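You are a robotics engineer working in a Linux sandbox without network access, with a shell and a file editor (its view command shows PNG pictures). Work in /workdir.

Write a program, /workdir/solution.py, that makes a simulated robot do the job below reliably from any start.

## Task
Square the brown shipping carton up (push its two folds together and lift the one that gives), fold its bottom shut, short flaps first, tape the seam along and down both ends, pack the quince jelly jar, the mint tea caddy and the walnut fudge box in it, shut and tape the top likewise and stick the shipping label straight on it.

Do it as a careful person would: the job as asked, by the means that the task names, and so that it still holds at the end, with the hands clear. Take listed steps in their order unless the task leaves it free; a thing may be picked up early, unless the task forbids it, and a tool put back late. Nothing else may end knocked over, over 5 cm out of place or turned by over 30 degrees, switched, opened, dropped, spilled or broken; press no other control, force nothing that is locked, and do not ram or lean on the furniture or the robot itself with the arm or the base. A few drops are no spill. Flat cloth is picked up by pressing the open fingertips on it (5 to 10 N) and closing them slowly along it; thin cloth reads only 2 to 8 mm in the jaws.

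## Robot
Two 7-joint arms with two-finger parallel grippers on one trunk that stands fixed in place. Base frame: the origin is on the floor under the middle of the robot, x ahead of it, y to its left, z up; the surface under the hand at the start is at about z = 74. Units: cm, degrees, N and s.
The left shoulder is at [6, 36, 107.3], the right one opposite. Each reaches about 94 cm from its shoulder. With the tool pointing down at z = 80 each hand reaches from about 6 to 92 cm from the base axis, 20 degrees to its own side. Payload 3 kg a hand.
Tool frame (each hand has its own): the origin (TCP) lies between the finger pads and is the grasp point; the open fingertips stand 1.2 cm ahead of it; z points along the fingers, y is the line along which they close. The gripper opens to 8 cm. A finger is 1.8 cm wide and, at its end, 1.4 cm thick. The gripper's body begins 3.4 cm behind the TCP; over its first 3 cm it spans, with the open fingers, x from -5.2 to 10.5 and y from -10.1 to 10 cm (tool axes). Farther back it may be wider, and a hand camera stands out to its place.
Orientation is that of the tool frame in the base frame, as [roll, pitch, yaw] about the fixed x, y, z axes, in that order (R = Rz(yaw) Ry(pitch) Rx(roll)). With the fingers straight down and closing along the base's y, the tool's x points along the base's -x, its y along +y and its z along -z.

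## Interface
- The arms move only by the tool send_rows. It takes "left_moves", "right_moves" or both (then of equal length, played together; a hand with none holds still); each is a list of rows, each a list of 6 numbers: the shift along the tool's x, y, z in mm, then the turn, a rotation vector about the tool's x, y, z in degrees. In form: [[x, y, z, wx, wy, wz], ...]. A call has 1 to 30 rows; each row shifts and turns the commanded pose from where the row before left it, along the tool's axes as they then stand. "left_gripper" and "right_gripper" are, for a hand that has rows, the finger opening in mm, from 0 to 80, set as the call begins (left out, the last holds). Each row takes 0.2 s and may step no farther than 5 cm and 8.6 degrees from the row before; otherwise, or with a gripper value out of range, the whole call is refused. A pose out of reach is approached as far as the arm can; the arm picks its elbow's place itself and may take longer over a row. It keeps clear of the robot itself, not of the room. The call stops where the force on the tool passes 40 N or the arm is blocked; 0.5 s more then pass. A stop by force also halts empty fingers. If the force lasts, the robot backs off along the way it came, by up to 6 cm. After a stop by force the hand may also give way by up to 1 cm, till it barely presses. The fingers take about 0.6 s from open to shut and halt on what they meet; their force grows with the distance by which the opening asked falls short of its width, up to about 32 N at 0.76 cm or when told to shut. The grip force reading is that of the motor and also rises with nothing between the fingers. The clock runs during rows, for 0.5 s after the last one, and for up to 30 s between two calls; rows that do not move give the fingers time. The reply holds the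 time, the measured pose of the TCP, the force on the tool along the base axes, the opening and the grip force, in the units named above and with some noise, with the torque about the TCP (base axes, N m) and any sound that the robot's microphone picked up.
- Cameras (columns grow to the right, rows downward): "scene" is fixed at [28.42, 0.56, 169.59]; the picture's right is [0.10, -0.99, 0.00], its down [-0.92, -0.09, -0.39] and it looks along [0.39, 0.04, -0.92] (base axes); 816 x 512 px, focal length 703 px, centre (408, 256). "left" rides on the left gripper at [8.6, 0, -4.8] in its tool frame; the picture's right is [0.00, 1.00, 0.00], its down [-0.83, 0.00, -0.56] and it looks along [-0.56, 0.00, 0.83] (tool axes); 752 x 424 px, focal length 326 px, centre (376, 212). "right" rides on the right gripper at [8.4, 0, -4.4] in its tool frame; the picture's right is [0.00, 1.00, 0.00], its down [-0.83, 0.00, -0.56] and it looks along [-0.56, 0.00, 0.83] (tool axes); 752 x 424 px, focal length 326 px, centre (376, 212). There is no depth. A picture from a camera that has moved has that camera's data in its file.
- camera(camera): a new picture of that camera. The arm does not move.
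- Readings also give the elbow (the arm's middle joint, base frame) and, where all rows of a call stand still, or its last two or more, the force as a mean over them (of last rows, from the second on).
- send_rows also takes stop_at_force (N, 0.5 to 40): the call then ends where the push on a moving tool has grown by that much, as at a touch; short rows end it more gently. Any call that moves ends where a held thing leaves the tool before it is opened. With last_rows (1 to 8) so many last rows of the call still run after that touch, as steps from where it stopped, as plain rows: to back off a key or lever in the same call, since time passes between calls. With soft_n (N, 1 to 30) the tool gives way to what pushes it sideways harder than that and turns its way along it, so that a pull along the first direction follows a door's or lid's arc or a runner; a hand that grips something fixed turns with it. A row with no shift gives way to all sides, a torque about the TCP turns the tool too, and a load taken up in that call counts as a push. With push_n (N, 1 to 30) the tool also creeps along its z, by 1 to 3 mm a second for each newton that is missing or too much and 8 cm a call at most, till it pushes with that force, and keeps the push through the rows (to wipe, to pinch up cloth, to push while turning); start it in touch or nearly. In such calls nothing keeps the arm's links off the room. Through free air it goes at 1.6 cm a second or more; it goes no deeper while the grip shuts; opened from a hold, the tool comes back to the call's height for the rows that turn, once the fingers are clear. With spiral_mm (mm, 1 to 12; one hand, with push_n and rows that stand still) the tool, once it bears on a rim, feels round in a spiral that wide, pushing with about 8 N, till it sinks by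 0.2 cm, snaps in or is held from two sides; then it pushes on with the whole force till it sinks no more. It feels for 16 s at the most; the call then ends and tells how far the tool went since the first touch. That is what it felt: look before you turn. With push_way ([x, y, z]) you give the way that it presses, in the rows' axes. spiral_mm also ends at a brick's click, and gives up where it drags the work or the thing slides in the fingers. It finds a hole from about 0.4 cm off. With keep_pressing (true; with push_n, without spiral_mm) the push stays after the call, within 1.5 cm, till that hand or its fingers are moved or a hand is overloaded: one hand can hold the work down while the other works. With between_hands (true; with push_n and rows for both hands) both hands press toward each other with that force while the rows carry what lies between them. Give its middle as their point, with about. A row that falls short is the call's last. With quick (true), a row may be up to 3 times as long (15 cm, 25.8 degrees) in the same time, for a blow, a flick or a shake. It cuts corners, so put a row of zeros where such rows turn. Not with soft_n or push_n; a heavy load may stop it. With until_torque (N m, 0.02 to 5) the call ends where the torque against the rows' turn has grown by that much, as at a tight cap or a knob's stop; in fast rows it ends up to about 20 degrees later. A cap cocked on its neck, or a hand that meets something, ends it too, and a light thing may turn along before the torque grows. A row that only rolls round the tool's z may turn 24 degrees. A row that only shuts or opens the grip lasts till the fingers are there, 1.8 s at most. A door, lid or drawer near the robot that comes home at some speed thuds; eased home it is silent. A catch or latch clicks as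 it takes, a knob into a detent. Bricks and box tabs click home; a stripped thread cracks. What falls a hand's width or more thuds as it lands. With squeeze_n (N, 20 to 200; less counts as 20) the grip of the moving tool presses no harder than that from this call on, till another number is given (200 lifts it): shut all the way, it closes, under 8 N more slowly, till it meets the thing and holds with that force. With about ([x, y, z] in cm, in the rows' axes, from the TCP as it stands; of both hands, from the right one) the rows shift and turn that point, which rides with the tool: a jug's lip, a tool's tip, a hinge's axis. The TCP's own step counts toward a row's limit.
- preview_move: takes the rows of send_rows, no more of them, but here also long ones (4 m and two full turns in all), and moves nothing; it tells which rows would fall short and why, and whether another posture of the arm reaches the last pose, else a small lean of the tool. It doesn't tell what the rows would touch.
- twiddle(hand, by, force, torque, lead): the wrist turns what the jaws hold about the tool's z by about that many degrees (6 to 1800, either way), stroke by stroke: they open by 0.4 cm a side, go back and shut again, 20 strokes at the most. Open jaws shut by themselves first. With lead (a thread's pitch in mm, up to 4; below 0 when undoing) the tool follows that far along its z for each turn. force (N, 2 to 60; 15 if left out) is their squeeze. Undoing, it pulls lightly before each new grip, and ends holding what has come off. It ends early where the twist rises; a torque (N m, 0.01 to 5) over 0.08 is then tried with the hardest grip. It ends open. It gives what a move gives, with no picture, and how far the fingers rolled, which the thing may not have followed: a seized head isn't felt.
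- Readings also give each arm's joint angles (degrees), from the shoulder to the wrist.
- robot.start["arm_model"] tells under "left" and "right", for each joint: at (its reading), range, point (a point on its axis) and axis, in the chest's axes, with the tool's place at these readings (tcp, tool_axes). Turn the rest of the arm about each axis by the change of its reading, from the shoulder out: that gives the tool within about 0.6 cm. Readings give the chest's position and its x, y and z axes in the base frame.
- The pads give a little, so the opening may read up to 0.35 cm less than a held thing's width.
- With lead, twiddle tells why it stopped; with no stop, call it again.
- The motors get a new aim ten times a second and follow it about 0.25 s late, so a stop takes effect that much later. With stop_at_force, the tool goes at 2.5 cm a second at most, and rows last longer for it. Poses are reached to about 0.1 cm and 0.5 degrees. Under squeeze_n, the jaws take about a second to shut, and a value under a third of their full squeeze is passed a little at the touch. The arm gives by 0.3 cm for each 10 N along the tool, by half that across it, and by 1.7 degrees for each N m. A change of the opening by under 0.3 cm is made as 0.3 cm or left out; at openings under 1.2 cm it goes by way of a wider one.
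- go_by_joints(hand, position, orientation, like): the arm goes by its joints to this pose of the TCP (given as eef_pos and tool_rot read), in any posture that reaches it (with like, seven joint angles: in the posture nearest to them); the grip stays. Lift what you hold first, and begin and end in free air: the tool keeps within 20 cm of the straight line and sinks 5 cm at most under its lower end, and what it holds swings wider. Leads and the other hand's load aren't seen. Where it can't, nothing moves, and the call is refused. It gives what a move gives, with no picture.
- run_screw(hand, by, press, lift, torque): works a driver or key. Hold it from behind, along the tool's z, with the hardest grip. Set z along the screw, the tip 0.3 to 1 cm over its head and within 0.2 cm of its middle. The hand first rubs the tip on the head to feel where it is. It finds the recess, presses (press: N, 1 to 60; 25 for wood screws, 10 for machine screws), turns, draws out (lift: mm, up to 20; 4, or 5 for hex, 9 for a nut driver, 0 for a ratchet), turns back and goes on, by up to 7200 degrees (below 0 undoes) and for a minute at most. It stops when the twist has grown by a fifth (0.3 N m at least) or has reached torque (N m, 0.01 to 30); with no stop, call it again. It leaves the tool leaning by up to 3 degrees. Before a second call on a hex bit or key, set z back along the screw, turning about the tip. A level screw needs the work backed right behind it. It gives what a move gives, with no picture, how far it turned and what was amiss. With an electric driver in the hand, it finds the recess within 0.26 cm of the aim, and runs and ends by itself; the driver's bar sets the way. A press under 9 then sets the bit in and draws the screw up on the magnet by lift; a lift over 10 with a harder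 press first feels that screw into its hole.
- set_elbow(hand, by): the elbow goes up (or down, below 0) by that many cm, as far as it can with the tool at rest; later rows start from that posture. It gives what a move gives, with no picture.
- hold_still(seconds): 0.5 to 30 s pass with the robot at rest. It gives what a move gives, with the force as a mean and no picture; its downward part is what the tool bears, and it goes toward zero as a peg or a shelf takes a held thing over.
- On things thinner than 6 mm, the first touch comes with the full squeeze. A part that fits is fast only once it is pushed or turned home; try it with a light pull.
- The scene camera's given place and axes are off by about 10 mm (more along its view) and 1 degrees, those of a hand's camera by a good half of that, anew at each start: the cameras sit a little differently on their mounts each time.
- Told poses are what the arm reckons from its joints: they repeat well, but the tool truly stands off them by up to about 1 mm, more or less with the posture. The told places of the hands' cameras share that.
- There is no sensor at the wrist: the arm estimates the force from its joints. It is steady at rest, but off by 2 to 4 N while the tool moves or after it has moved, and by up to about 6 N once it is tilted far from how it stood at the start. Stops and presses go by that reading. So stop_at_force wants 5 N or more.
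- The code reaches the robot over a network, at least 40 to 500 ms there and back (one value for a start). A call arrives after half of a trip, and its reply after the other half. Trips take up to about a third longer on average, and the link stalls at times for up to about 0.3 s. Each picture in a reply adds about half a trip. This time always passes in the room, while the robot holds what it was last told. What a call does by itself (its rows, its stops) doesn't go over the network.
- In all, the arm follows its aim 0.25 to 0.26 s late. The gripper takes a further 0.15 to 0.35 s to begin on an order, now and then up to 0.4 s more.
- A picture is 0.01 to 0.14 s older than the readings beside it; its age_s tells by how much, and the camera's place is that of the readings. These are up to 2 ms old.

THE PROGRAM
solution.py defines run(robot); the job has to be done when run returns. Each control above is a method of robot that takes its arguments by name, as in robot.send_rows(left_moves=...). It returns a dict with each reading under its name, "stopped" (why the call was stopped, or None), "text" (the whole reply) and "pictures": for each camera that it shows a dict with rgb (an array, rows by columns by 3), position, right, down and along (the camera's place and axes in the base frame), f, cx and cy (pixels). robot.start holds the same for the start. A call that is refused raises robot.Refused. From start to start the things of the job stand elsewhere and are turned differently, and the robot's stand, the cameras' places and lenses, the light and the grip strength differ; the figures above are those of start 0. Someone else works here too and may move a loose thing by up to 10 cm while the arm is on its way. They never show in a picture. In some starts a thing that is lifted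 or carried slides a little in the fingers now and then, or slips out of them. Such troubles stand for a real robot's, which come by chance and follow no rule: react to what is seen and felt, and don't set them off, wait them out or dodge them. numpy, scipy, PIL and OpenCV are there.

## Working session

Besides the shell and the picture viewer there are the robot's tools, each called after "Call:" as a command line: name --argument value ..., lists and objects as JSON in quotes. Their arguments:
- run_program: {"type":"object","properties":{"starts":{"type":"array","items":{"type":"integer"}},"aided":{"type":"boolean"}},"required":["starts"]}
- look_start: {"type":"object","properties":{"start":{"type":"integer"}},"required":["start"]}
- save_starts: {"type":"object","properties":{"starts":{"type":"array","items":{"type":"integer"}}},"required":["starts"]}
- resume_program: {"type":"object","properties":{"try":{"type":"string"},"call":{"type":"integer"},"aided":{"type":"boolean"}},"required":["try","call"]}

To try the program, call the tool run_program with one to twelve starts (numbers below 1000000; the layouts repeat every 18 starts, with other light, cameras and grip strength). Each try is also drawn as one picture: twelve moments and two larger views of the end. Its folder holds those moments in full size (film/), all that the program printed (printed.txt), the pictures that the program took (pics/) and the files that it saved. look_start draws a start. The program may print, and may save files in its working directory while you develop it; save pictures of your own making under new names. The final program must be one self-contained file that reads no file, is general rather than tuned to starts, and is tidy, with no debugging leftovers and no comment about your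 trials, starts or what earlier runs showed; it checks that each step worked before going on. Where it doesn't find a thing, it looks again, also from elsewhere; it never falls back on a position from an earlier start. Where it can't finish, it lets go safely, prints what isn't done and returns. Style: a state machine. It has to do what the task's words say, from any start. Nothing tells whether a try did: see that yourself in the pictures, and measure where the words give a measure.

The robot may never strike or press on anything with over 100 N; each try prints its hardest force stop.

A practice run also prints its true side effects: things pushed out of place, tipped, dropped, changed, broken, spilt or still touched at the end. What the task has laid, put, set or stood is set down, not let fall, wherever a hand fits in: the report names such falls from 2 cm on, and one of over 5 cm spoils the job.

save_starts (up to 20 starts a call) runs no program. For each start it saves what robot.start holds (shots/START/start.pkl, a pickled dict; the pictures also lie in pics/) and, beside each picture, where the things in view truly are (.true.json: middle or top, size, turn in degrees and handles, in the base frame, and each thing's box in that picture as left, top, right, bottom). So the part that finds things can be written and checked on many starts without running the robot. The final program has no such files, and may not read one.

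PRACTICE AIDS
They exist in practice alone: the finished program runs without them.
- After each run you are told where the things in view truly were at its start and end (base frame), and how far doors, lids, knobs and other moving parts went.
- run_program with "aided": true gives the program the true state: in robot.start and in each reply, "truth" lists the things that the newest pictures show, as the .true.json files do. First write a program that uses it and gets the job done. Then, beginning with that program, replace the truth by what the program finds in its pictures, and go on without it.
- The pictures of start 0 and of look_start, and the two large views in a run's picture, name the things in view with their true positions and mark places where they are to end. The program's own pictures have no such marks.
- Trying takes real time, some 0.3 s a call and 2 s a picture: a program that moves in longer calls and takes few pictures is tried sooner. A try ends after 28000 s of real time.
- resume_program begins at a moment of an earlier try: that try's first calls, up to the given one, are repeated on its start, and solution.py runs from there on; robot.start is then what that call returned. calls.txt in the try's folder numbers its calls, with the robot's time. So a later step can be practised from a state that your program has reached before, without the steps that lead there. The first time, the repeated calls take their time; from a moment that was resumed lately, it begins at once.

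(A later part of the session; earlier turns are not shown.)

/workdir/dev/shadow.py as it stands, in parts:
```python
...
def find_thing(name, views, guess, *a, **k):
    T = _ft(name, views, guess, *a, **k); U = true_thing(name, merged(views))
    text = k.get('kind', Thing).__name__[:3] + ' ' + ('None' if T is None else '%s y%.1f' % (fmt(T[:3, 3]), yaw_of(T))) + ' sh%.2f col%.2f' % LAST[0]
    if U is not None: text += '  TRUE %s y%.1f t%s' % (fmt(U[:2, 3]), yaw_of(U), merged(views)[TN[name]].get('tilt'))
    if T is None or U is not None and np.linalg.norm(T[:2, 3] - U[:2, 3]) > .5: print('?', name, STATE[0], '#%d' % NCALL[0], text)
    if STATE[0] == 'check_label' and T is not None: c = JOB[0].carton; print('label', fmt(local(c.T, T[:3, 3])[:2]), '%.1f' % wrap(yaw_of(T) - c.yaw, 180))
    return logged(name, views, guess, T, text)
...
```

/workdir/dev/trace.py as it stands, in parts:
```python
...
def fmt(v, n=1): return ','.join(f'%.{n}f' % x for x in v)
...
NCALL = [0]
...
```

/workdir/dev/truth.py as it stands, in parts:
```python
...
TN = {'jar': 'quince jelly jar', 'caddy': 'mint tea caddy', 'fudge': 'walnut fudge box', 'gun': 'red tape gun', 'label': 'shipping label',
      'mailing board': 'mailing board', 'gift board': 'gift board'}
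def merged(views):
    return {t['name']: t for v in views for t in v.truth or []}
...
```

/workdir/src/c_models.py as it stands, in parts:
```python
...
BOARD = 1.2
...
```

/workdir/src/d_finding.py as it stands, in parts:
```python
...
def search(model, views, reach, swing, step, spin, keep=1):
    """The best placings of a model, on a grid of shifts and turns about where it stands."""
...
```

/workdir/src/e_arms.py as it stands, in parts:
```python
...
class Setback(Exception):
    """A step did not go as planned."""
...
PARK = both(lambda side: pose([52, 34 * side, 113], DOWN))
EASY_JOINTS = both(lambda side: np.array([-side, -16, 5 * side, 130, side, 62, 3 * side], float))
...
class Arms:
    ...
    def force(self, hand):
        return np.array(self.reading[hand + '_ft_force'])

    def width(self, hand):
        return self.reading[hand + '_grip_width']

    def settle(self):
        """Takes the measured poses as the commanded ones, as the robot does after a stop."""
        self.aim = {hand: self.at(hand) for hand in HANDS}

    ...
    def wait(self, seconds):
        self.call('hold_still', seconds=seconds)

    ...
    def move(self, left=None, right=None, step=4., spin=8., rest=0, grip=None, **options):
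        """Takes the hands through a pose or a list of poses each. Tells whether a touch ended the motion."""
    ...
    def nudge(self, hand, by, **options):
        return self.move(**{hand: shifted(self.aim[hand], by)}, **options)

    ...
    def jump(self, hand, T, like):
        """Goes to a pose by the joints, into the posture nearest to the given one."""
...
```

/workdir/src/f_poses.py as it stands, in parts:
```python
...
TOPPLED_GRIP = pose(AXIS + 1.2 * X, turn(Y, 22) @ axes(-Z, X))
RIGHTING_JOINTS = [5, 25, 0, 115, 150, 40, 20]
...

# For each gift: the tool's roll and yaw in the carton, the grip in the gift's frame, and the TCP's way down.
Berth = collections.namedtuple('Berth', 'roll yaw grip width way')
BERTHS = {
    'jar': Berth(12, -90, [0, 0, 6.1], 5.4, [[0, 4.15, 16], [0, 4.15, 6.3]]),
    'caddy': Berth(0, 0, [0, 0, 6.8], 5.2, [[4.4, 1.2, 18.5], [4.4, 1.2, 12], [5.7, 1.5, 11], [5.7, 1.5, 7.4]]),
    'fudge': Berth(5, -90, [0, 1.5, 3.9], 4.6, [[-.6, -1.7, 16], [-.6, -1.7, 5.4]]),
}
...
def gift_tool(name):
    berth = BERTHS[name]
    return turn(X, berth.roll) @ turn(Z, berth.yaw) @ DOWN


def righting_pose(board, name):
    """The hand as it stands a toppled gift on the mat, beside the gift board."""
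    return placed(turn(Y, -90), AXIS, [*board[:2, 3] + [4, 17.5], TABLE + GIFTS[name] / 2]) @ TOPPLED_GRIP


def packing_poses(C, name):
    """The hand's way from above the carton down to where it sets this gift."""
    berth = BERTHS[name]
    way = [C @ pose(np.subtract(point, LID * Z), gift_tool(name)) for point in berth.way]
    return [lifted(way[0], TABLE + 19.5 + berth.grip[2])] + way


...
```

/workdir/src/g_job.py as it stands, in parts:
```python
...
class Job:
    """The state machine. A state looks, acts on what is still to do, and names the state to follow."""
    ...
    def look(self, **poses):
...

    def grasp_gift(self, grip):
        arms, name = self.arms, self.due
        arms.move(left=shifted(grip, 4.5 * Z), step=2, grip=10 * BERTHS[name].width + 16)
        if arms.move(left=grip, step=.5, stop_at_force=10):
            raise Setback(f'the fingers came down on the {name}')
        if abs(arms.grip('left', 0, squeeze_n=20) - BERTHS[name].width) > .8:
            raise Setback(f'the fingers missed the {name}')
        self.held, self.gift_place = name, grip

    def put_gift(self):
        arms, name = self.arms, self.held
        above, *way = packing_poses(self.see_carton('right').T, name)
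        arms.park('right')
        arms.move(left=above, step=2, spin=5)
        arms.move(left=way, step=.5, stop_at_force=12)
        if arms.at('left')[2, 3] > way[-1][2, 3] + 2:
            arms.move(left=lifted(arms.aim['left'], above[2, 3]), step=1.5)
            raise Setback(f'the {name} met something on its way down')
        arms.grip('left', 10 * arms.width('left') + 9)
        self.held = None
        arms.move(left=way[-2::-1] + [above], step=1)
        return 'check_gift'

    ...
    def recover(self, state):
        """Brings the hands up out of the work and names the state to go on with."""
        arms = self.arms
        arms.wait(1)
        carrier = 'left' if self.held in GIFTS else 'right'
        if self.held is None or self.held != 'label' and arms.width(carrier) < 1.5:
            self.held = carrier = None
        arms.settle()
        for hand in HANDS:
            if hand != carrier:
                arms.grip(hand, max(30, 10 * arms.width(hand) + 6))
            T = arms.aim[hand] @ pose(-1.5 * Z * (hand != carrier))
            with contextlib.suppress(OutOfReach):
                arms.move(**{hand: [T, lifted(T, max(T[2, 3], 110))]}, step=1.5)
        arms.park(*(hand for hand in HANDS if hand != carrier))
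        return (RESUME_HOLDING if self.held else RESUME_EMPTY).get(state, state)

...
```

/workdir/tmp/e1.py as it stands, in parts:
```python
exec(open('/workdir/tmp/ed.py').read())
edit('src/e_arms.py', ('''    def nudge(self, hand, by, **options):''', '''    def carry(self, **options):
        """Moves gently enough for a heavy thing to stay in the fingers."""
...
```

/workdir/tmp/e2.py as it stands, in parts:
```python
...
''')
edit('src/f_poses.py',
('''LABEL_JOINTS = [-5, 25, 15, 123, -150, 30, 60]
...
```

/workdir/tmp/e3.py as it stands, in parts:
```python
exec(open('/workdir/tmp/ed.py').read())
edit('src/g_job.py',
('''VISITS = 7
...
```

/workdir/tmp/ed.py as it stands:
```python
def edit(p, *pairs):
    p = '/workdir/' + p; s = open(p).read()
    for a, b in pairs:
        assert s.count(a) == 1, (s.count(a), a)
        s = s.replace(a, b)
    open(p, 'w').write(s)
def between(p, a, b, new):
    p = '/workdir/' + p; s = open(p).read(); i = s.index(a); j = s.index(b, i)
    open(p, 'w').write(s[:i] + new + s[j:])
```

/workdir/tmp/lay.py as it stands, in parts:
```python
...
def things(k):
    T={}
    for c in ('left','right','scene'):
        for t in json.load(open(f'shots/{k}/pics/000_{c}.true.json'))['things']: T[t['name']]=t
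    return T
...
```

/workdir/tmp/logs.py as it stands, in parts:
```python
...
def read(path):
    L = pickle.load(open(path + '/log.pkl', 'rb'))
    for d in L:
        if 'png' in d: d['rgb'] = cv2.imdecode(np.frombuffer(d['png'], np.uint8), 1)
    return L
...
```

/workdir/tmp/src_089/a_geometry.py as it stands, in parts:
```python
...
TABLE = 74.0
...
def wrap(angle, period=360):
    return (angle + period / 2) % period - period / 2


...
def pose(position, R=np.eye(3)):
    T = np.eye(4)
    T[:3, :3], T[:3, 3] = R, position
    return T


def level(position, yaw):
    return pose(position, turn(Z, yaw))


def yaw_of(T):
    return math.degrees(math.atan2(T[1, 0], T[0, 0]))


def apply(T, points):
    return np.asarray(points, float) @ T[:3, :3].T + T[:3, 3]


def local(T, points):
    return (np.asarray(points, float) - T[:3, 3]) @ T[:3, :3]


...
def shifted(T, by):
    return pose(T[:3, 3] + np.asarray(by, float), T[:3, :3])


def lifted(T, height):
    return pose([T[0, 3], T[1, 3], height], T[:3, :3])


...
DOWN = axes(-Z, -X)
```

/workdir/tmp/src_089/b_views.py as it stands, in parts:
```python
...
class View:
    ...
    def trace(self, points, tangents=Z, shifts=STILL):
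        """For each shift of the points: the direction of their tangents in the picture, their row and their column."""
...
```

View /workdir/runs/090_start1007/film.png

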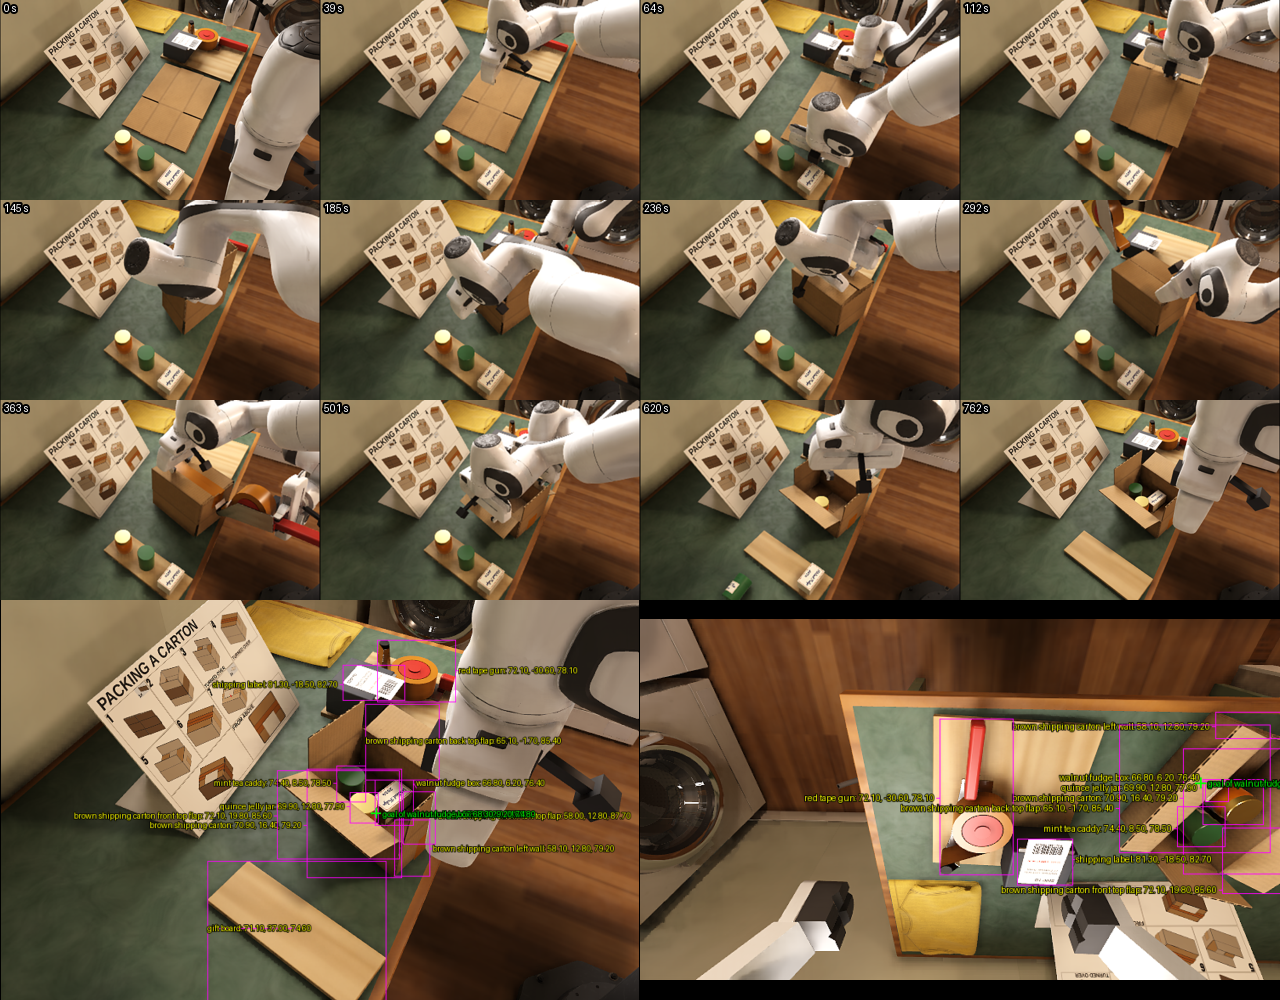

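```bash
cd /workdir; cat > tmp/t5.py <<'EOF'
import glob, re
for d in sorted(glob.glob('/workdir/runs/0[6-9]*')):
    try: L = open(d + '/trace.txt').read().split('\n')
    except OSError: continue
    out = []
    for i, l in enumerate(L):
        if re.match(r'\s+> fudge', l) and re.search(r'pick_gift|grasp', L[i + 1]):
            m = [re.search(r' (\d+)s .* w(\S+)', x) for x in L[i + 1:i + 5]]
            if all(m): out.append(' '.join(x[2] for x in m[1:]) + ' dt%d' % (int(m[2][1]) - int(m[1][1])))
    g = re.findall(r'take_gun\S* .* w(2\.\d+/\d+)', '\n'.join(L))
    if out: print(d[-13:], g[:1], *out, end=' | ')
EOF
python3 tmp/t5.py; echo; tail -30 runs/090_start1007/calls.txt | cut -c1-200 | sed -n 14,20p
```

```text
ns/067_start0 [] 6.20 4.29 4.29 dt3 | ns/067_start6 [] 6.16 4.27 4.27 dt2 | ns/067_start9 [] 6.20 4.32 4.32 dt3 | s/069_start19 [] 6.16 4.32 4.32 dt3 | s/069_start21 [] 6.20 4.26 3.21 dt3 6.22 4.21 4.21 dt2 | s/069_start22 [] 6.10 4.00 4.00 dt4 | s/069_start23 [] 6.16 4.28 4.28 dt2 | s/069_start25 [] 6.19 4.31 4.31 dt2 | s/069_start26 [] 6.15 4.29 4.29 dt3 | s/069_start28 [] 6.09 4.23 4.23 dt3 | s/069_start32 [] 6.19 4.25 4.25 dt3 | s/069_start33 [] 6.23 4.26 4.26 dt2 | s/069_start35 [] 6.15 4.32 4.32 dt3 | s/070_start20 [] 6.16 4.31 4.31 dt3 | s/070_start27 [] 6.16 4.27 4.27 dt2 | s/070_start30 [] 6.16 4.31 3.15 dt2 6.16 4.31 4.31 dt3 | s/072_start37 [] 6.23 4.30 4.30 dt3 | s/072_start40 [] 6.15 4.33 4.33 dt2 | s/072_start42 [] 6.10 4.25 4.25 dt3 | s/072_start43 [] 6.23 4.09 4.09 dt3 | s/072_start47 [] 6.15 4.33 4.33 dt3 | s/072_start48 [] 6.17 4.29 4.29 dt2 | s/072_start49 [] 6.14 4.27 4.27 dt3 | s/072_start52 [] 6.14 4.29 4.29 dt2 | s/078_start53 ['2.21/31'] 6.19/0 4.27/16 4.27/16 dt3 | s/078_start54 ['2.20/22'] 6.16/0 4.23/22 4.21/21 dt2 | s/078_start55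 ['2.21/33'] 6.16/0 4.28/19 4.28/18 dt3 | s/078_start56 ['2.20/28'] 6.23/0 4.28/16 4.28/16 dt3 | s/078_start57 ['2.20/34'] 6.15/0 4.29/19 4.29/19 dt2 | s/078_start58 ['2.20/21'] 6.16/0 4.25/20 4.25/20 dt2 | s/078_start59 ['2.18/43'] 6.10/0 4.25/18 3.29/0 dt3 6.36/0 4.22/19 4.22/20 dt3 | s/078_start60 ['2.21/20'] 6.16/0 4.21/18 4.21/19 dt3 | s/078_start61 ['2.20/29'] 6.15/0 4.26/16 4.26/16 dt3 | s/078_start62 ['2.21/30'] 6.17/0 4.29/16 4.29/17 dt3 | s/078_start63 ['2.20/37'] 6.16/0 4.20/18 4.20/17 dt3 | s/078_start64 ['2.21/30'] 6.14/0 4.32/18 4.32/17 dt3 | s/080_start65 ['2.20/42'] 6.19/0 4.28/19 4.28/19 dt3 | s/080_start66 ['2.20/39'] 6.15/0 4.30/18 4.30/18 dt3 | s/080_start67 ['2.19/41'] 6.13/0 4.29/19 4.29/20 dt2 | s/080_start68 ['2.20/35'] 6.16/0 4.26/19 4.26/19 dt3 | s/080_start69 ['2.20/24'] 6.36/0 4.30/19 4.30/18 dt2 | s/080_start70 ['2.20/44'] 6.35/0 4.26/20 4.26/20 dt3 | s/080_start72 ['2.20/35'] 6.17/0 4.28/20 4.28/20 dt3 | s/080_start73 ['2.21/20'] 6.16/0 4.28/20 4.28/20 dt3 | s/080_start74 ['2.20/22'] 6.16/0 4.26/22 4.26/22 dt2 | s/080_start75 ['2.21/22'] 6.14/0 4.10/21 4.10/20 dt3 | s/080_start76 ['2.19/40'] 6.16/0 4.29/19 4.29/19 dt3 | 086_start1006 ['2.20/24'] 6.19/0 4.32/18 4.28/18 dt2 | 086_start1010 ['2.19/34'] 6.15/0 4.29/19 4.29/19 dt3 | 086_start1013 ['2.21/24'] 6.22/0 4.29/19 4.29/19 dt3 | 086_start1023 ['2.21/42'] 6.36/0 4.30/18 4.30/18 dt4 | 086_start1042 ['2.20/36'] 6.19/0 4.14/18 4.14/19 dt3 | 086_start1044 ['2.19/36'] 6.16/0 4.29/20 4.29/21 dt3 | 086_start1045 ['2.21/28'] 6.17/0 4.32/17 4.32/17 dt3 | 086_start1048 ['2.20/36'] 6.16/0 4.27/19 4.27/19 dt3 | 086_start1051 ['2.18/37'] 6.14/0 4.29/18 4.29/17 dt3 | 086_start1057 ['2.20/24'] 6.25/0 4.27/18 4.27/19 dt3 | s/086_start71 ['2.20/40'] 6.20/0 4.30/19 4.30/19 dt3 | 090_start1007 [] 6.19/0 3.91/18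 3.91/18 dt2 | 
286 722.1 s send_rows
287 722.2 s camera
288 723.8 s send_rows
289 726.2 s send_rows
290 728.5 s send_rows
291 731.2 s send_rows
292 733.8 s send_rows
```

```bash
cd /workdir; cat > tmp/t5.py <<'EOF'
import glob, re, collections
for n in ('jar', 'caddy'):
    out = []
    for d in sorted(glob.glob('/workdir/runs/0[6-9]*')):
        try: L = open(d + '/trace.txt').read().split('\n')
        except OSError: continue
        for i, l in enumerate(L):
            if re.match(r'\s+> ' + n, l) and re.search(r'pick_gift|grasp', L[i + 1]):
                m = [re.search(r' (\d+)s .* w(\S+)', x) for x in L[i + 1:i + 5]]
                if all(m): out.append(m[2][2])
    print(n, *sorted(out))
EOF
python3 tmp/t5.py; cat > dev/g1.py <<'EOF'


def _g1(self):
    arms, name = self.arms, 'fudge'
    hold = pose(np.add(BERTHS[name].grip, BOARD * Z), gift_tool(name))
    grip = level(self.things[name][:3, 3], wrap(yaw_of(self.things[name]), 180)) @ hold
    arms.move(left=shifted(grip, 10 * Z), grip=62)
    arms.move(left=grip, step=1)
    for seq in ((46,), (45,), (44,), (44,), (43,), (43,), (43,), (42,), (42,), (49, 43), (49, 43), (44,)):
        out = []
        for o in seq:
            arms.grip('left', o, squeeze_n=20); out.append('%d: %.2f/%.1f' % (o, arms.width('left'), arms.reading['left_gripper_force']))
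        arms.wait(2); out.append('then %.2f/%.1f' % (arms.width('left'), arms.reading['left_gripper_force']))
        print(*out); arms.grip('left', 62)
    arms.nudge('left', 15 * Z)
Job.pick_gift = _g1
EOF
python3 build.py shadow dev/g1.py --resume 086_start1007 226
```

```text
jar 5.30/22 5.31 5.31 5.31 5.31 5.31 5.31 5.31 5.31/18 5.31/19 5.31/19 5.31/21 5.31/22 5.31/22 5.31/22 5.32 5.32 5.32 5.32 5.32 5.32 5.32/17 5.32/17 5.32/19 5.32/19 5.32/19 5.32/19 5.32/20 5.32/20 5.32/20 5.32/20 5.32/20 5.32/20 5.32/21 5.33 5.33 5.33 5.33 5.33 5.33 5.33 5.33 5.33/16 5.33/17 5.33/18 5.33/18 5.33/19 5.33/20 5.33/20 5.33/21 5.33/21 5.34 5.34 5.34/17 5.34/18 5.34/18 5.34/20 5.35 5.35/16 5.35/18
caddy 5.08/18 5.09/21 5.10 5.10/19 5.11/17 5.12 5.12 5.12 5.14 5.14 5.14 5.14 5.14/18 5.14/18 5.15 5.15 5.15 5.15 5.15 5.15 5.15 5.15/17 5.15/17 5.15/18 5.15/18 5.15/18 5.15/19 5.15/19 5.15/20 5.15/20 5.15/20 5.15/22 5.16 5.16 5.16 5.16 5.16 5.16 5.16 5.16/17 5.16/17 5.16/18 5.16/18 5.16/19 5.16/19 5.16/19 5.16/20 5.16/20 5.16/20 5.16/21 5.16/21 5.16/21 5.16/22 5.17 5.17 5.17/17 5.17/18 5.17/18 5.17/20 5.17/22
shadow 1829 lines
```

Call:
resume_program --try "086_start1007" --call 226

```text
start 1007: the program ran to its end; ended at 696 s after 44 calls; force stops 0; side effects: none; picture: runs/091_start1007/film.png
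truly, at the start (base frame, cm): brown shipping carton middle [74.2, 16.5, 74.2], turned -90.0 degrees; quince jelly jar middle [80.4, 35.1, 78.7], turned 79.0 degrees; brown shipping carton inside top [69.7, 16.5, 81.8], turned -90.0 degrees; mint tea caddy middle [71.1, 37.0, 78.9], turned 79.0 degrees; walnut fudge box middle [61.8, 38.8, 77.2], turned 79.0 degrees; shipping label middle [81.3, -18.5, 82.7], turned -92.0 degrees; brown shipping carton right bottom flap middle [65.7, -2.0, 74.4], turned to -0.0 degrees (shut 90.0, open 0.0); red tape gun middle [72.3, -30.5, 78.1], turned -2.0 degrees; mailing board middle [74.0, -25.4, 74.6], turned -92.0 degrees; label feeder middle [83.9, -18.6, 78.9], turned -92.0 degrees; brown shipping carton back bottom flap middle [65.3, 1.5, 75.1], turned to 0.0 degrees (shut 90.0, open 0.0); brown shipping carton right wall middle [74.2, -2.0, 74.4], turned to 2.0 degrees (shut 90.0, open 0.0); brown shipping carton back wall middle [74.2, 1.5, 75.1], turned to 178.0 degrees (shut 90.0, open 0.0); brown shipping carton back top flap middle [83.1, 1.5, 75.1], turned to 0.0 degrees (shut 90.0, open 0.0); brown shipping carton front bottom flap middle [65.3, 16.5, 74.2], turned to 0.0 degrees (shut 90.0, open 0.0); gift board middle [71.1, 37.0, 74.6], turned 79.0 degrees
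truly, at the end (base frame, cm): brown shipping carton middle [70.9, 16.4, 79.2], turned -20.0 degrees; quince jelly jar middle [69.9, 12.8, 77.9], turned 70.0 degrees; brown shipping carton inside top [68.3, 9.2, 74.8], turned -20.0 degrees; mint tea caddy middle [79.9, 51.1, 76.6], turned 174.0 degrees; walnut fudge box middle [61.6, 38.8, 77.2], turned 79.0 degrees; shipping label middle [81.3, -18.5, 82.7], turned -92.0 degrees; brown shipping carton left top flap middle [58.1, 12.8, 87.7], turned to 0.1 degrees (shut 90.0, open 0.0); brown shipping carton front top flap middle [72.1, 19.8, 85.6], turned to -70.3 degrees (shut 90.0, open 0.0); brown shipping carton left wall middle [58.1, 12.8, 79.2], turned to 87.4 degrees (shut 90.0, open 0.0); red tape gun middle [72.1, -30.6, 78.1], turned -3.0 degrees; gift board middle [71.1, 37.0, 74.6], turned 79.0 degrees; brown shipping carton back top flap middle [65.1, -1.7, 85.4], turned to -72.9 degrees (shut 90.0, open 0.0)
truly, parts that move: brown shipping carton right bottom flap turns from 90 (shut) to 0 (open) degrees: -0 at the start, -0 to 90.8 on the way, 90.8 at the end; brown shipping carton back bottom flap turns from 90 (shut) to 0 (open) degrees: 0 at the start, 0 to 90.2 on the way, 90.2 at the end; brown shipping carton right wall turns from 90 (shut) to 0 (open) degrees: 2 at the start, 2 to 87.4 on the way, 87.4 at the end; brown shipping carton back wall turns from 90 (shut) to 0 (open) degrees: 178 at the start, 92.6 to 178 on the way, 92.6 at the end; brown shipping carton back top flap turns from 90 (shut) to 0 (open) degrees: 0 at the start, -72.9 to 0 on the way, -72.9 at the end; brown shipping carton front bottom flap turns from 90 (shut) to 0 (open) degrees: 0 at the start, 0 to 90.2 on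 the way, 90.2 at the end; brown shipping carton left top flap turns from 90 (shut) to 0 (open) degrees: 0.1 at the start, 0.1 to 0.1 on the way, 0.1 at the end; brown shipping carton front top flap turns from 90 (shut) to 0 (open) degrees: -70.3 at the start, -70.3 to -70.3 on the way, -70.3 at the end
46: 4.64/0.3 then 4.64/0.1
45: 4.41/4.9 then 4.41/5.0
44: 4.52/2.5 then 4.52/2.2
44: 4.52/2.3 then 4.52/1.5
43: 4.48/3.4 then 4.48/2.9
43: 4.45/3.3 then 4.45/3.6
43: 4.45/3.7 then 4.45/4.2
42: 4.41/5.7 then 4.41/5.2
42: 4.45/4.9 then 4.45/3.8
49: 4.94/0.2 43: 4.48/3.1 then 4.48/3.7
49: 4.86/0.1 43: 4.45/3.7 then 4.45/3.5
44: 4.48/2.9 then 4.48/3.1
Not done: packing the gifts, shutting the top, taping the top, sticking the label on. Last trouble: None.
```

```bash
cd /workdir; grep -m3 "take_gun" -A0 runs/086_start1007/trace.txt | cut -c1-150; grep "take_gun.*w2" runs/086_start1007/trace.txt | cut -c1-120 | head -1; cat > dev/g1.py <<'EOF'


def _g1(self):
    arms, name = self.arms, 'fudge'
    hold = pose(np.add(BERTHS[name].grip, BOARD * Z), gift_tool(name))
    grip = level(self.things[name][:3, 3], wrap(yaw_of(self.things[name]), 180)) @ hold
    arms.move(left=shifted(grip, 10 * Z), grip=62)
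    arms.move(left=grip, step=1)
    for seq, n in (((48, 40), 6), ((48, 38), 10), ((38,), 10), ((48, 0), 12), ((0,), 25)):
        out = []
        for k in range(n):
            for o in seq: arms.grip('left', o, squeeze_n=20)
            out.append('%.2f/%.0f' % (arms.width('left'), arms.reading['left_gripper_force'])); arms.grip('left', 62)
        print(seq, *out)
    arms.nudge('left', 15 * Z)
Job.pick_gift = _g1
EOF
python3 build.py shadow dev/g1.py --resume 086_start1007 226
```

```text
== take_gun 0 after call 92
 #93 260s take_gun:1260  L 52.0,34.0,113.0 F0,-3,1 w7.94/0 q1,-18,2,129,0,69,2 e36 
--
 #96 265s take_gun:1262  R 69.1,-31.9,85.2 F-0,-0,0 w5.02/0 q12,32,-8,109,6,40,3 e-33 
 #98 271s take_gun:1265  R 69.1,-31.9,78.2 F0,0,0 w2.20/21 q10,40,-7,107,8,33,2 e-32 
shadow 1829 lines
```

Call:
resume_program --try "086_start1007" --call 226

```text
start 1007: the program ran to its end; ended at 958 s after 160 calls; force stops 0; side effects: pc fudge broken; picture: runs/092_start1007/film.png
truly, at the start (base frame, cm): brown shipping carton middle [74.2, 16.5, 74.2], turned -90.0 degrees; quince jelly jar middle [80.4, 35.1, 78.7], turned 79.0 degrees; brown shipping carton inside top [69.7, 16.5, 81.8], turned -90.0 degrees; mint tea caddy middle [71.1, 37.0, 78.9], turned 79.0 degrees; walnut fudge box middle [61.8, 38.8, 77.2], turned 79.0 degrees; shipping label middle [81.3, -18.5, 82.7], turned -92.0 degrees; brown shipping carton right bottom flap middle [65.7, -2.0, 74.4], turned to -0.0 degrees (shut 90.0, open 0.0); red tape gun middle [72.3, -30.5, 78.1], turned -2.0 degrees; mailing board middle [74.0, -25.4, 74.6], turned -92.0 degrees; label feeder middle [83.9, -18.6, 78.9], turned -92.0 degrees; brown shipping carton back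 bottom flap middle [65.3, 1.5, 75.1], turned to 0.0 degrees (shut 90.0, open 0.0); brown shipping carton right wall middle [74.2, -2.0, 74.4], turned to 2.0 degrees (shut 90.0, open 0.0); brown shipping carton back wall middle [74.2, 1.5, 75.1], turned to 178.0 degrees (shut 90.0, open 0.0); brown shipping carton back top flap middle [83.1, 1.5, 75.1], turned to 0.0 degrees (shut 90.0, open 0.0); brown shipping carton front bottom flap middle [65.3, 16.5, 74.2], turned to 0.0 degrees (shut 90.0, open 0.0); gift board middle [71.1, 37.0, 74.6], turned 79.0 degrees
truly, at the end (base frame, cm): brown shipping carton middle [70.9, 16.4, 79.2], turned -20.0 degrees; quince jelly jar middle [69.9, 12.8, 77.9], turned 70.0 degrees; brown shipping carton inside top [68.3, 9.2, 74.8], turned -20.0 degrees; mint tea caddy middle [79.9, 51.1, 76.6], turned 174.0 degrees; walnut fudge box middle [61.5, 38.2, 77.2], turned 79.0 degrees; shipping label middle [81.3, -18.5, 82.7], turned -92.0 degrees; brown shipping carton left top flap middle [58.1, 12.8, 87.7], turned to 0.1 degrees (shut 90.0, open 0.0); brown shipping carton front top flap middle [72.1, 19.8, 85.6], turned to -70.3 degrees (shut 90.0, open 0.0); brown shipping carton left wall middle [58.1, 12.8, 79.2], turned to 87.4 degrees (shut 90.0, open 0.0); red tape gun middle [72.1, -30.6, 78.1], turned -3.0 degrees; gift board middle [71.2, 36.9, 74.6], turned 79.0 degrees; brown shipping carton back top flap middle [65.1, -1.7, 85.4], turned to -72.9 degrees (shut 90.0, open 0.0)
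truly, parts that move: brown shipping carton right bottom flap turns from 90 (shut) to 0 (open) degrees: -0 at the start, -0 to 90.8 on the way, 90.8 at the end; brown shipping carton back bottom flap turns from 90 (shut) to 0 (open) degrees: 0 at the start, 0 to 90.2 on the way, 90.2 at the end; brown shipping carton right wall turns from 90 (shut) to 0 (open) degrees: 2 at the start, 2 to 87.4 on the way, 87.4 at the end; brown shipping carton back wall turns from 90 (shut) to 0 (open) degrees: 178 at the start, 92.6 to 178 on the way, 92.6 at the end; brown shipping carton back top flap turns from 90 (shut) to 0 (open) degrees: 0 at the start, -72.9 to 0 on the way, -72.9 at the end; brown shipping carton front bottom flap turns from 90 (shut) to 0 (open) degrees: 0 at the start, 0 to 90.2 on the way, 90.2 at the end; brown shipping carton left top flap turns from 90 (shut) to 0 (open) degrees: 0.1 at the start, 0.1 to 0.1 on the way, 0.1 at the end; brown shipping carton front top flap turns from 90 (shut) to 0 (open) degrees: -70.3 at the start, -70.3 to -70.3 on the way, -70.3 at the end
(48, 40) 4.37/8 4.37/8 4.37/9 4.37/8 4.37/8 4.37/8
(48, 38) 4.29/12 4.29/12 4.29/11 4.29/12 4.29/12 4.29/12 4.29/12 4.29/12 4.33/12 4.29/12
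(38,) 4.29/12 4.29/12 4.29/12 4.29/12 4.29/13 4.29/12 4.29/12 4.29/13 4.29/12 4.29/12
(48, 0) 3.95/18 3.88/19 3.80/20 3.80/20 3.76/20 3.76/21 3.76/21 3.76/21 3.76/21 3.72/20 3.72/21 3.72/20
(0,) 3.72/21 3.72/22 3.72/21 3.72/21 3.72/21 3.72/21 3.72/21 3.72/21 3.72/21 3.72/21 3.72/21 3.72/21 3.72/21 3.72/21 3.72/20 3.72/21 3.72/21 3.72/21 3.72/21 3.72/21 3.72/21 3.72/22 3.72/21 3.72/21 3.72/21
Not done: packing the gifts, shutting the top, taping the top, sticking the label on. Last trouble: None.
```

```bash
cd /workdir; cat > tmp/e4.py <<'EOF'
exec(open('/workdir/tmp/ed.py').read())
edit('src/e_arms.py',
('''    def settle(self):''', '''    def holds(self, hand, force=3):
        """Whether the fingers press on something thick with at least this force."""
        return self.width(hand) > 1.5 and self.reading[hand + '_gripper_force'] > force

    def settle(self):'''))
edit('src/f_poses.py',
('''# For each gift: the tool's roll and yaw in the carton, the grip in the gift's frame, and the TCP's way down.
Berth = collections.namedtuple('Berth', 'roll yaw grip width way')
''', '''# For each gift: the tool's roll and yaw in the carton, the grip in the gift's frame, the gift's width, the openings to
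# close to in turn until it is held, and the TCP's way down. The fudge box would be dented by fingers told to shut.
Berth = collections.namedtuple('Berth', 'roll yaw grip width openings way')
'''),
("5.4, [[0, 4.15, 16]", "5.4, [0], [[0, 4.15, 16]"),
("5.2, [[4.4, 1.2, 18.5]", "5.2, [0], [[4.4, 1.2, 18.5]"),
("4.6, [[-.6, -1.7, 16]", "4.6, [42, 39, 36, 33], [[-.6, -1.7, 16]"))
between('src/g_job.py', "    def grasp_gift(self, grip):", "    def put_gift(self):", '''    def grasp_gift(self, grip):
        arms, name, berth = self.arms, self.due, BERTHS[self.due]
        arms.move(left=shifted(grip, 4.5 * Z), step=2, grip=10 * berth.width + 16)
        if arms.move(left=grip, step=.5, stop_at_force=10):
            raise Setback(f'the fingers came down on the {name}')
        for opening in berth.openings:
            if abs(arms.grip('left', opening, squeeze_n=20) - berth.width) < 1 and arms.holds('left', 7.5):
                self.held, self.gift_place = name, grip
                return
        raise Setback(f'the fingers missed the {name}')

''')
edit('src/g_job.py', ("self.held != 'label' and arms.width(carrier) < 1.5:", "self.held != 'label' and not arms.holds(carrier):"))
EOF
python3 tmp/e4.py; cat > dev/drop.py <<'EOF'


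# ---- dev: test fixture, lets gifts go at chosen places to exercise the search
import random
DROPS = collections.defaultdict(int); _put = Job.put_gift
def put_gift(self):
    name = self.held
    if DROPS[name] >= len(PLAN.get(name, ())): return _put(self)
    arms, where = self.arms, PLAN[name][DROPS[name]]; DROPS[name] += 1
    C = self.carton.T; above = packing_poses(C, name)[0]
    if where[0] == 'lay':
        B = self.things['gift board']; goal = level([*B[:2, 3] + where[1:3], TABLE - BOARD + .3], where[3]) @ TOPPLED_GRIP
        up = righting_pose(B, name)
        arms.move(left=pose([*up[:2, 3], 100], DOWN), step=2); arms.move(left=pose([*up[:2, 3], TABLE + BERTHS[name].grip[2]], DOWN), step=1); arms.grip('left', 80); arms.nudge('left', 18 * Z)
        back = up @ pose(-5 * Z); arms.jump('left', lifted(back, 100), RIGHTING_JOINTS); arms.move(left=[back, up], step=1.5); arms.grip('left', 0, squeeze_n=20); arms.move(left=lifted(up, 100), step=2)
        arms.jump('left', lifted(goal, 100), EASY_JOINTS['left']); arms.move(left=goal, step=1); arms.grip('left', 80); arms.nudge('left', 15 * Z)
    else:
        arms.move(left=pose(apply(C, [*where, 0]) * [1, 1, 0] + above[2, 3] * Z, above[:3, :3]), step=2, spin=5); arms.grip('left', 80); arms.wait(2)
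    raise Setback('fixture let go %s' % (where,))
Job.put_gift = put_gift
VISITS = 30
_seek = Job.seek_gift
def seek_gift(self):
    v = self.look(left=PARK['left']); M = merged(v); M.update({t['name']: t for t in self.arms.robot.camera(camera='scene').get('truth') or []}); NCALL[0] += 1
    t = M.get(TN[self.due]); C = self.carton.T
    try: r = _seek(self); return r
    except Setback: r = 'FAIL'; raise
    finally: print('seek', t and (t['name'][-5:], fmt(t['centre']), 'in carton ' + fmt(local(C, t['centre'])[:2], 0), 'tilt', t.get('tilt'), 'yaw', t['yaw']), '->', r, self.packed)
Job.seek_gift = seek_gift
EOF
sed -i "s/    if T is None or U is not None and np.linalg.norm(T\[:2, 3\] - U\[:2, 3\]) > .5: print/    if STATE[0] != 'seek_gift' and (T is None or U is not None and np.linalg.norm(T[:2, 3] - U[:2, 3]) > .5): print/" dev/shadow.py
grep "== pick_gift\|== spread" runs/086_start1007/trace.txt | head -4
cat > dev/plan.py <<'EOF'

PLAN = {'jar': [('lay', 2, 15, 0), ('lay', 0, 14, 100), ('lay', 5, 16, 185), ('lay', -2, 15, -60), (0, 12)], 'caddy': [(3, 12), (-3, 14)], 'fudge': [(0, 12), (3, 13)]}
EOF
```

```text
== spread_flaps 0 after call 169
== spread_flaps 1 after call 179
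== spread_flaps 2 after call 191
== pick_gift 0 after call 194
```

```bash
cd /workdir; python3 build.py shadow dev/drop.py dev/plan.py --until raise_flaps --resume 086_start1007 194
```

```text
shadow 1854 lines
```

Call:
resume_program --try "086_start1007" --call 194 --aided true

```text
start 1007: the program ran to its end; ended at 1926 s after 667 calls; force stops 2, the hardest at 40 N; side effects: pc quince was dropped, not set down; quince jelly jar was let fall 19 cm into its place; picture: runs/093_start1007/film.png
truly, at the start (base frame, cm): brown shipping carton middle [74.2, 16.5, 74.2], turned -90.0 degrees; quince jelly jar middle [80.4, 35.1, 78.7], turned 79.0 degrees; brown shipping carton inside top [69.7, 16.5, 81.8], turned -90.0 degrees; mint tea caddy middle [71.1, 37.0, 78.9], turned 79.0 degrees; walnut fudge box middle [61.8, 38.8, 77.2], turned 79.0 degrees; shipping label middle [81.3, -18.5, 82.7], turned -92.0 degrees; brown shipping carton right bottom flap middle [65.7, -2.0, 74.4], turned to -0.0 degrees (shut 90.0, open 0.0); red tape gun middle [72.3, -30.5, 78.1], turned -2.0 degrees; mailing board middle [74.0, -25.4, 74.6], turned -92.0 degrees; label feeder middle [83.9, -18.6, 78.9], turned -92.0 degrees; brown shipping carton back bottom flap middle [65.3, 1.5, 75.1], turned to 0.0 degrees (shut 90.0, open 0.0); brown shipping carton right wall middle [74.2, -2.0, 74.4], turned to 2.0 degrees (shut 90.0, open 0.0); brown shipping carton back wall middle [74.2, 1.5, 75.1], turned to 178.0 degrees (shut 90.0, open 0.0); brown shipping carton back top flap middle [83.1, 1.5, 75.1], turned to 0.0 degrees (shut 90.0, open 0.0); brown shipping carton front bottom flap middle [65.3, 16.5, 74.2], turned to 0.0 degrees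 (shut 90.0, open 0.0); gift board middle [71.1, 37.0, 74.6], turned 79.0 degrees
truly, at the end (base frame, cm): brown shipping carton middle [72.6, 19.8, 76.6], turned -18.0 degrees; quince jelly jar middle [77.5, 32.4, 77.8], turned 161.0 degrees; brown shipping carton inside top [70.2, 12.6, 81.2], turned -18.0 degrees; mint tea caddy middle [71.1, 37.1, 78.9], turned 79.0 degrees; walnut fudge box middle [61.8, 38.8, 77.2], turned 79.0 degrees; shipping label middle [81.3, -18.5, 82.7], turned -92.0 degrees; brown shipping carton left top flap middle [63.4, 26.7, 87.4], turned to 0.1 degrees (shut 90.0, open 0.0); brown shipping carton back top flap middle [72.1, 16.2, 96.2], turned to -71.1 degrees (shut 90.0, open 0.0); brown shipping carton left wall middle [61.1, 19.6, 83.3], turned to 87.4 degrees (shut 90.0, open 0.0); brown shipping carton back wall middle [70.9, 12.6, 90.0], turned to 92.6 degrees (shut 90.0, open 0.0); brown shipping carton left bottom flap middle [63.5, 14.6, 80.9], turned to 89.9 degrees (shut 90.0, open 0.0); brown shipping carton back bottom flap middle [70.1, 10.1, 84.3], turned to 90.2 degrees (shut 90.0, open 0.0); red tape gun middle [72.1, -30.6, 78.1], turned -3.0 degrees; gift board middle [71.1, 37.1, 74.6], turned 79.0 degrees; brown shipping carton front top flap middle [74.8, 26.9, 76.6], turned to -68.8 degrees (shut 90.0, open 0.0); brown shipping carton right top flap middle [84.6, 19.9, 87.4], turned to 0.3 degrees (shut 90.0, open 0.0)
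truly, parts that move: brown shipping carton right bottom flap turns from 90 (shut) to 0 (open) degrees: -0 at the start, -0 to 154.7 on the way, 90.7 at the end; brown shipping carton back bottom flap turns from 90 (shut) to 0 (open) degrees: 0 at the start, -1.5 to 90.4 on the way, 90.2 at the end; brown shipping carton right wall turns from 90 (shut) to 0 (open) degrees: 2 at the start, 2 to 135 on the way, 87.4 at the end; brown shipping carton back wall turns from 90 (shut) to 0 (open) degrees: 178 at the start, 45 to 178 on the way, 92.6 at the end; brown shipping carton back top flap turns from 90 (shut) to 0 (open) degrees: 0 at the start, -121.6 to 1.9 on the way, -71.1 at the end; brown shipping carton front bottom flap turns from 90 (shut) to 0 (open) degrees: 0 at the start, -2 to 90.3 on the way, 90.2 at the end; brown shipping carton left bottom flap turns from 90 (shut) to 0 (open) degrees: 0 at the start, -0.9 to 146.1 on the way, 89.9 at the end; brown shipping carton left wall turns from 90 (shut) to 0 (open) degrees: 2 at the start, 2 to 135 on the way, 87.4 at the end
t #727 the carton is not where it can be seen
seek ('y jar', '77.5,32.4,77.8', 'in carton 1,25', 'tilt', 90, 'yaw', 161.0) -> FAIL []
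? carton None seek_gift #739
? carton None seek_gift #742
? carton None seek_gift #745
? carton None seek_gift #745
? carton None seek_gift #745
? carton None seek_gift #745
! seek_gift #745 the carton is not where it can be seen
seek ('y jar', '77.5,32.4,77.8', 'in carton 1,25', 'tilt', 90, 'yaw', 161.0) -> FAIL []
? carton None seek_gift #757
? carton None seek_gift #760
? carton None seek_gift #763
? carton None seek_gift #763
? carton None seek_gift #763
? carton None seek_gift #763
! seek_gift #763 the carton is not where it can be seen
seek ('y jar', '77.5,32.4,77.8', 'in carton 1,25', 'tilt', 90, 'yaw', 161.0) -> FAIL []
? carton None seek_gift #775
? carton None seek_gift #778
? carton None seek_gift #781
? carton None seek_gift #781
? carton None seek_gift #781
? carton None seek_gift #781
! seek_gift #781 the carton is not where it can be seen
seek ('y jar', '77.5,32.4,77.8', 'in carton 1,25', 'tilt', 90, 'yaw', 161.0) -> FAIL []
? carton None seek_gift #793
? carton None seek_gift #796
? carton None seek_gift #799
? carton None seek_gift #799
? carton None seek_gift #799
? carton None seek_gift #799
! seek_gift #799 the carton is not where it can be seen
seek ('y jar', '77.5,32.4,77.8', 'in carton 1,25', 'tilt', 90, 'yaw', 161.0) -> FAIL []
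? carton None seek_gift #811
? carton None seek_gift #814
? carton None seek_gift #817
? carton None seek_gift #817
? carton None seek_gift #817
? carton None seek_gift #817
! seek_gift #817 the carton is not where it can be seen
seek ('y jar', '77.5,32.4,77.8', 'in carton 1,25', 'tilt', 90, 'yaw', 161.0) -> FAIL []
? carton None seek_gift #829
? carton None seek_gift #832
? carton None seek_gift #835
? carton None seek_gift #835
? carton None seek_gift #835
? carton None seek_gift #835
! seek_gift #835 the carton is not where it can be seen
seek ('y jar', '77.5,32.4,77.8', 'in carton 1,25', 'tilt', 90, 'yaw', 161.0) -> FAIL []
? carton None seek_gift #847
? carton None seek_gift #850
? carton None seek_gift #853
? carton None seek_gift #853
? carton None seek_gift #853
? carton None seek_gift #853
! seek_gift #853 the carton is not where it can be seen
seek ('y jar', '77.5,32.4,77.8', 'in carton 1,25', 'tilt', 90, 'yaw', 161.0) -> FAIL []
Not done: packing the gifts, shutting the top, taping the top, sticking the label on. Last trouble: the carton is not where it can be seen.
```

```bash
cd /workdir; grep -v "carton None\|FAIL\|not where" runs/093_start1007/printed.txt | cut -c1-170 | head -30; grep -n "SETBACK\|^== \(seek\|pick_top\|stand_gift\)" runs/093_start1007/trace.txt | cut -c1-130 | head -40
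```

```text
seek ('y jar', '79.4,54.5,77.5', 'in carton -5,46', 'tilt', 0, 'yaw', 1.0) -> pick_gift []
seek ('y jar', '76.6,53.0,76.6', 'in carton -7,44', 'tilt', 90, 'yaw', -85.0) -> pick_toppled_gift []
seek ('y jar', '69.5,52.9,76.7', 'in carton -14,41', 'tilt', 90, 'yaw', -151.0) -> pick_toppled_gift []
43:== seek_gift 0 after call 235
83:== seek_gift 1 after call 276
96:== pick_toppled_gift 0 after call 290
104:== stand_gift_up 0 after call 297
137:== seek_gift 2 after call 329
150:== pick_toppled_gift 1 after call 343
158:== stand_gift_up 1 after call 350
183:== seek_gift 3 after call 374
193:!! SETBACK seek_gift the carton is not where it can be seen
202:== seek_gift 4 after call 392
212:!! SETBACK seek_gift the carton is not where it can be seen
221:== seek_gift 5 after call 410
231:!! SETBACK seek_gift the carton is not where it can be seen
240:== seek_gift 6 after call 428
250:!! SETBACK seek_gift the carton is not where it can be seen
259:== seek_gift 7 after call 446
269:!! SETBACK seek_gift the carton is not where it can be seen
278:== seek_gift 8 after call 464
288:!! SETBACK seek_gift the carton is not where it can be seen
297:== seek_gift 9 after call 482
307:!! SETBACK seek_gift the carton is not where it can be seen
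316:== seek_gift 10 after call 500
326:!! SETBACK seek_gift the carton is not where it can be seen
335:== seek_gift 11 after call 518
345:!! SETBACK seek_gift the carton is not where it can be seen
354:== seek_gift 12 after call 536
364:!! SETBACK seek_gift the carton is not where it can be seen
373:== seek_gift 13 after call 554
383:!! SETBACK seek_gift the carton is not where it can be seen
392:== seek_gift 14 after call 572
402:!! SETBACK seek_gift the carton is not where it can be seen
411:== seek_gift 15 after call 590
421:!! SETBACK seek_gift the carton is not where it can be seen
430:== seek_gift 16 after call 608
440:!! SETBACK seek_gift the carton is not where it can be seen
450:== seek_gift 17 after call 627
460:!! SETBACK seek_gift the carton is not where it can be seen
469:== seek_gift 18 after call 645
479:!! SETBACK seek_gift the carton is not where it can be seen
489:== seek_gift 19 after call 664
```

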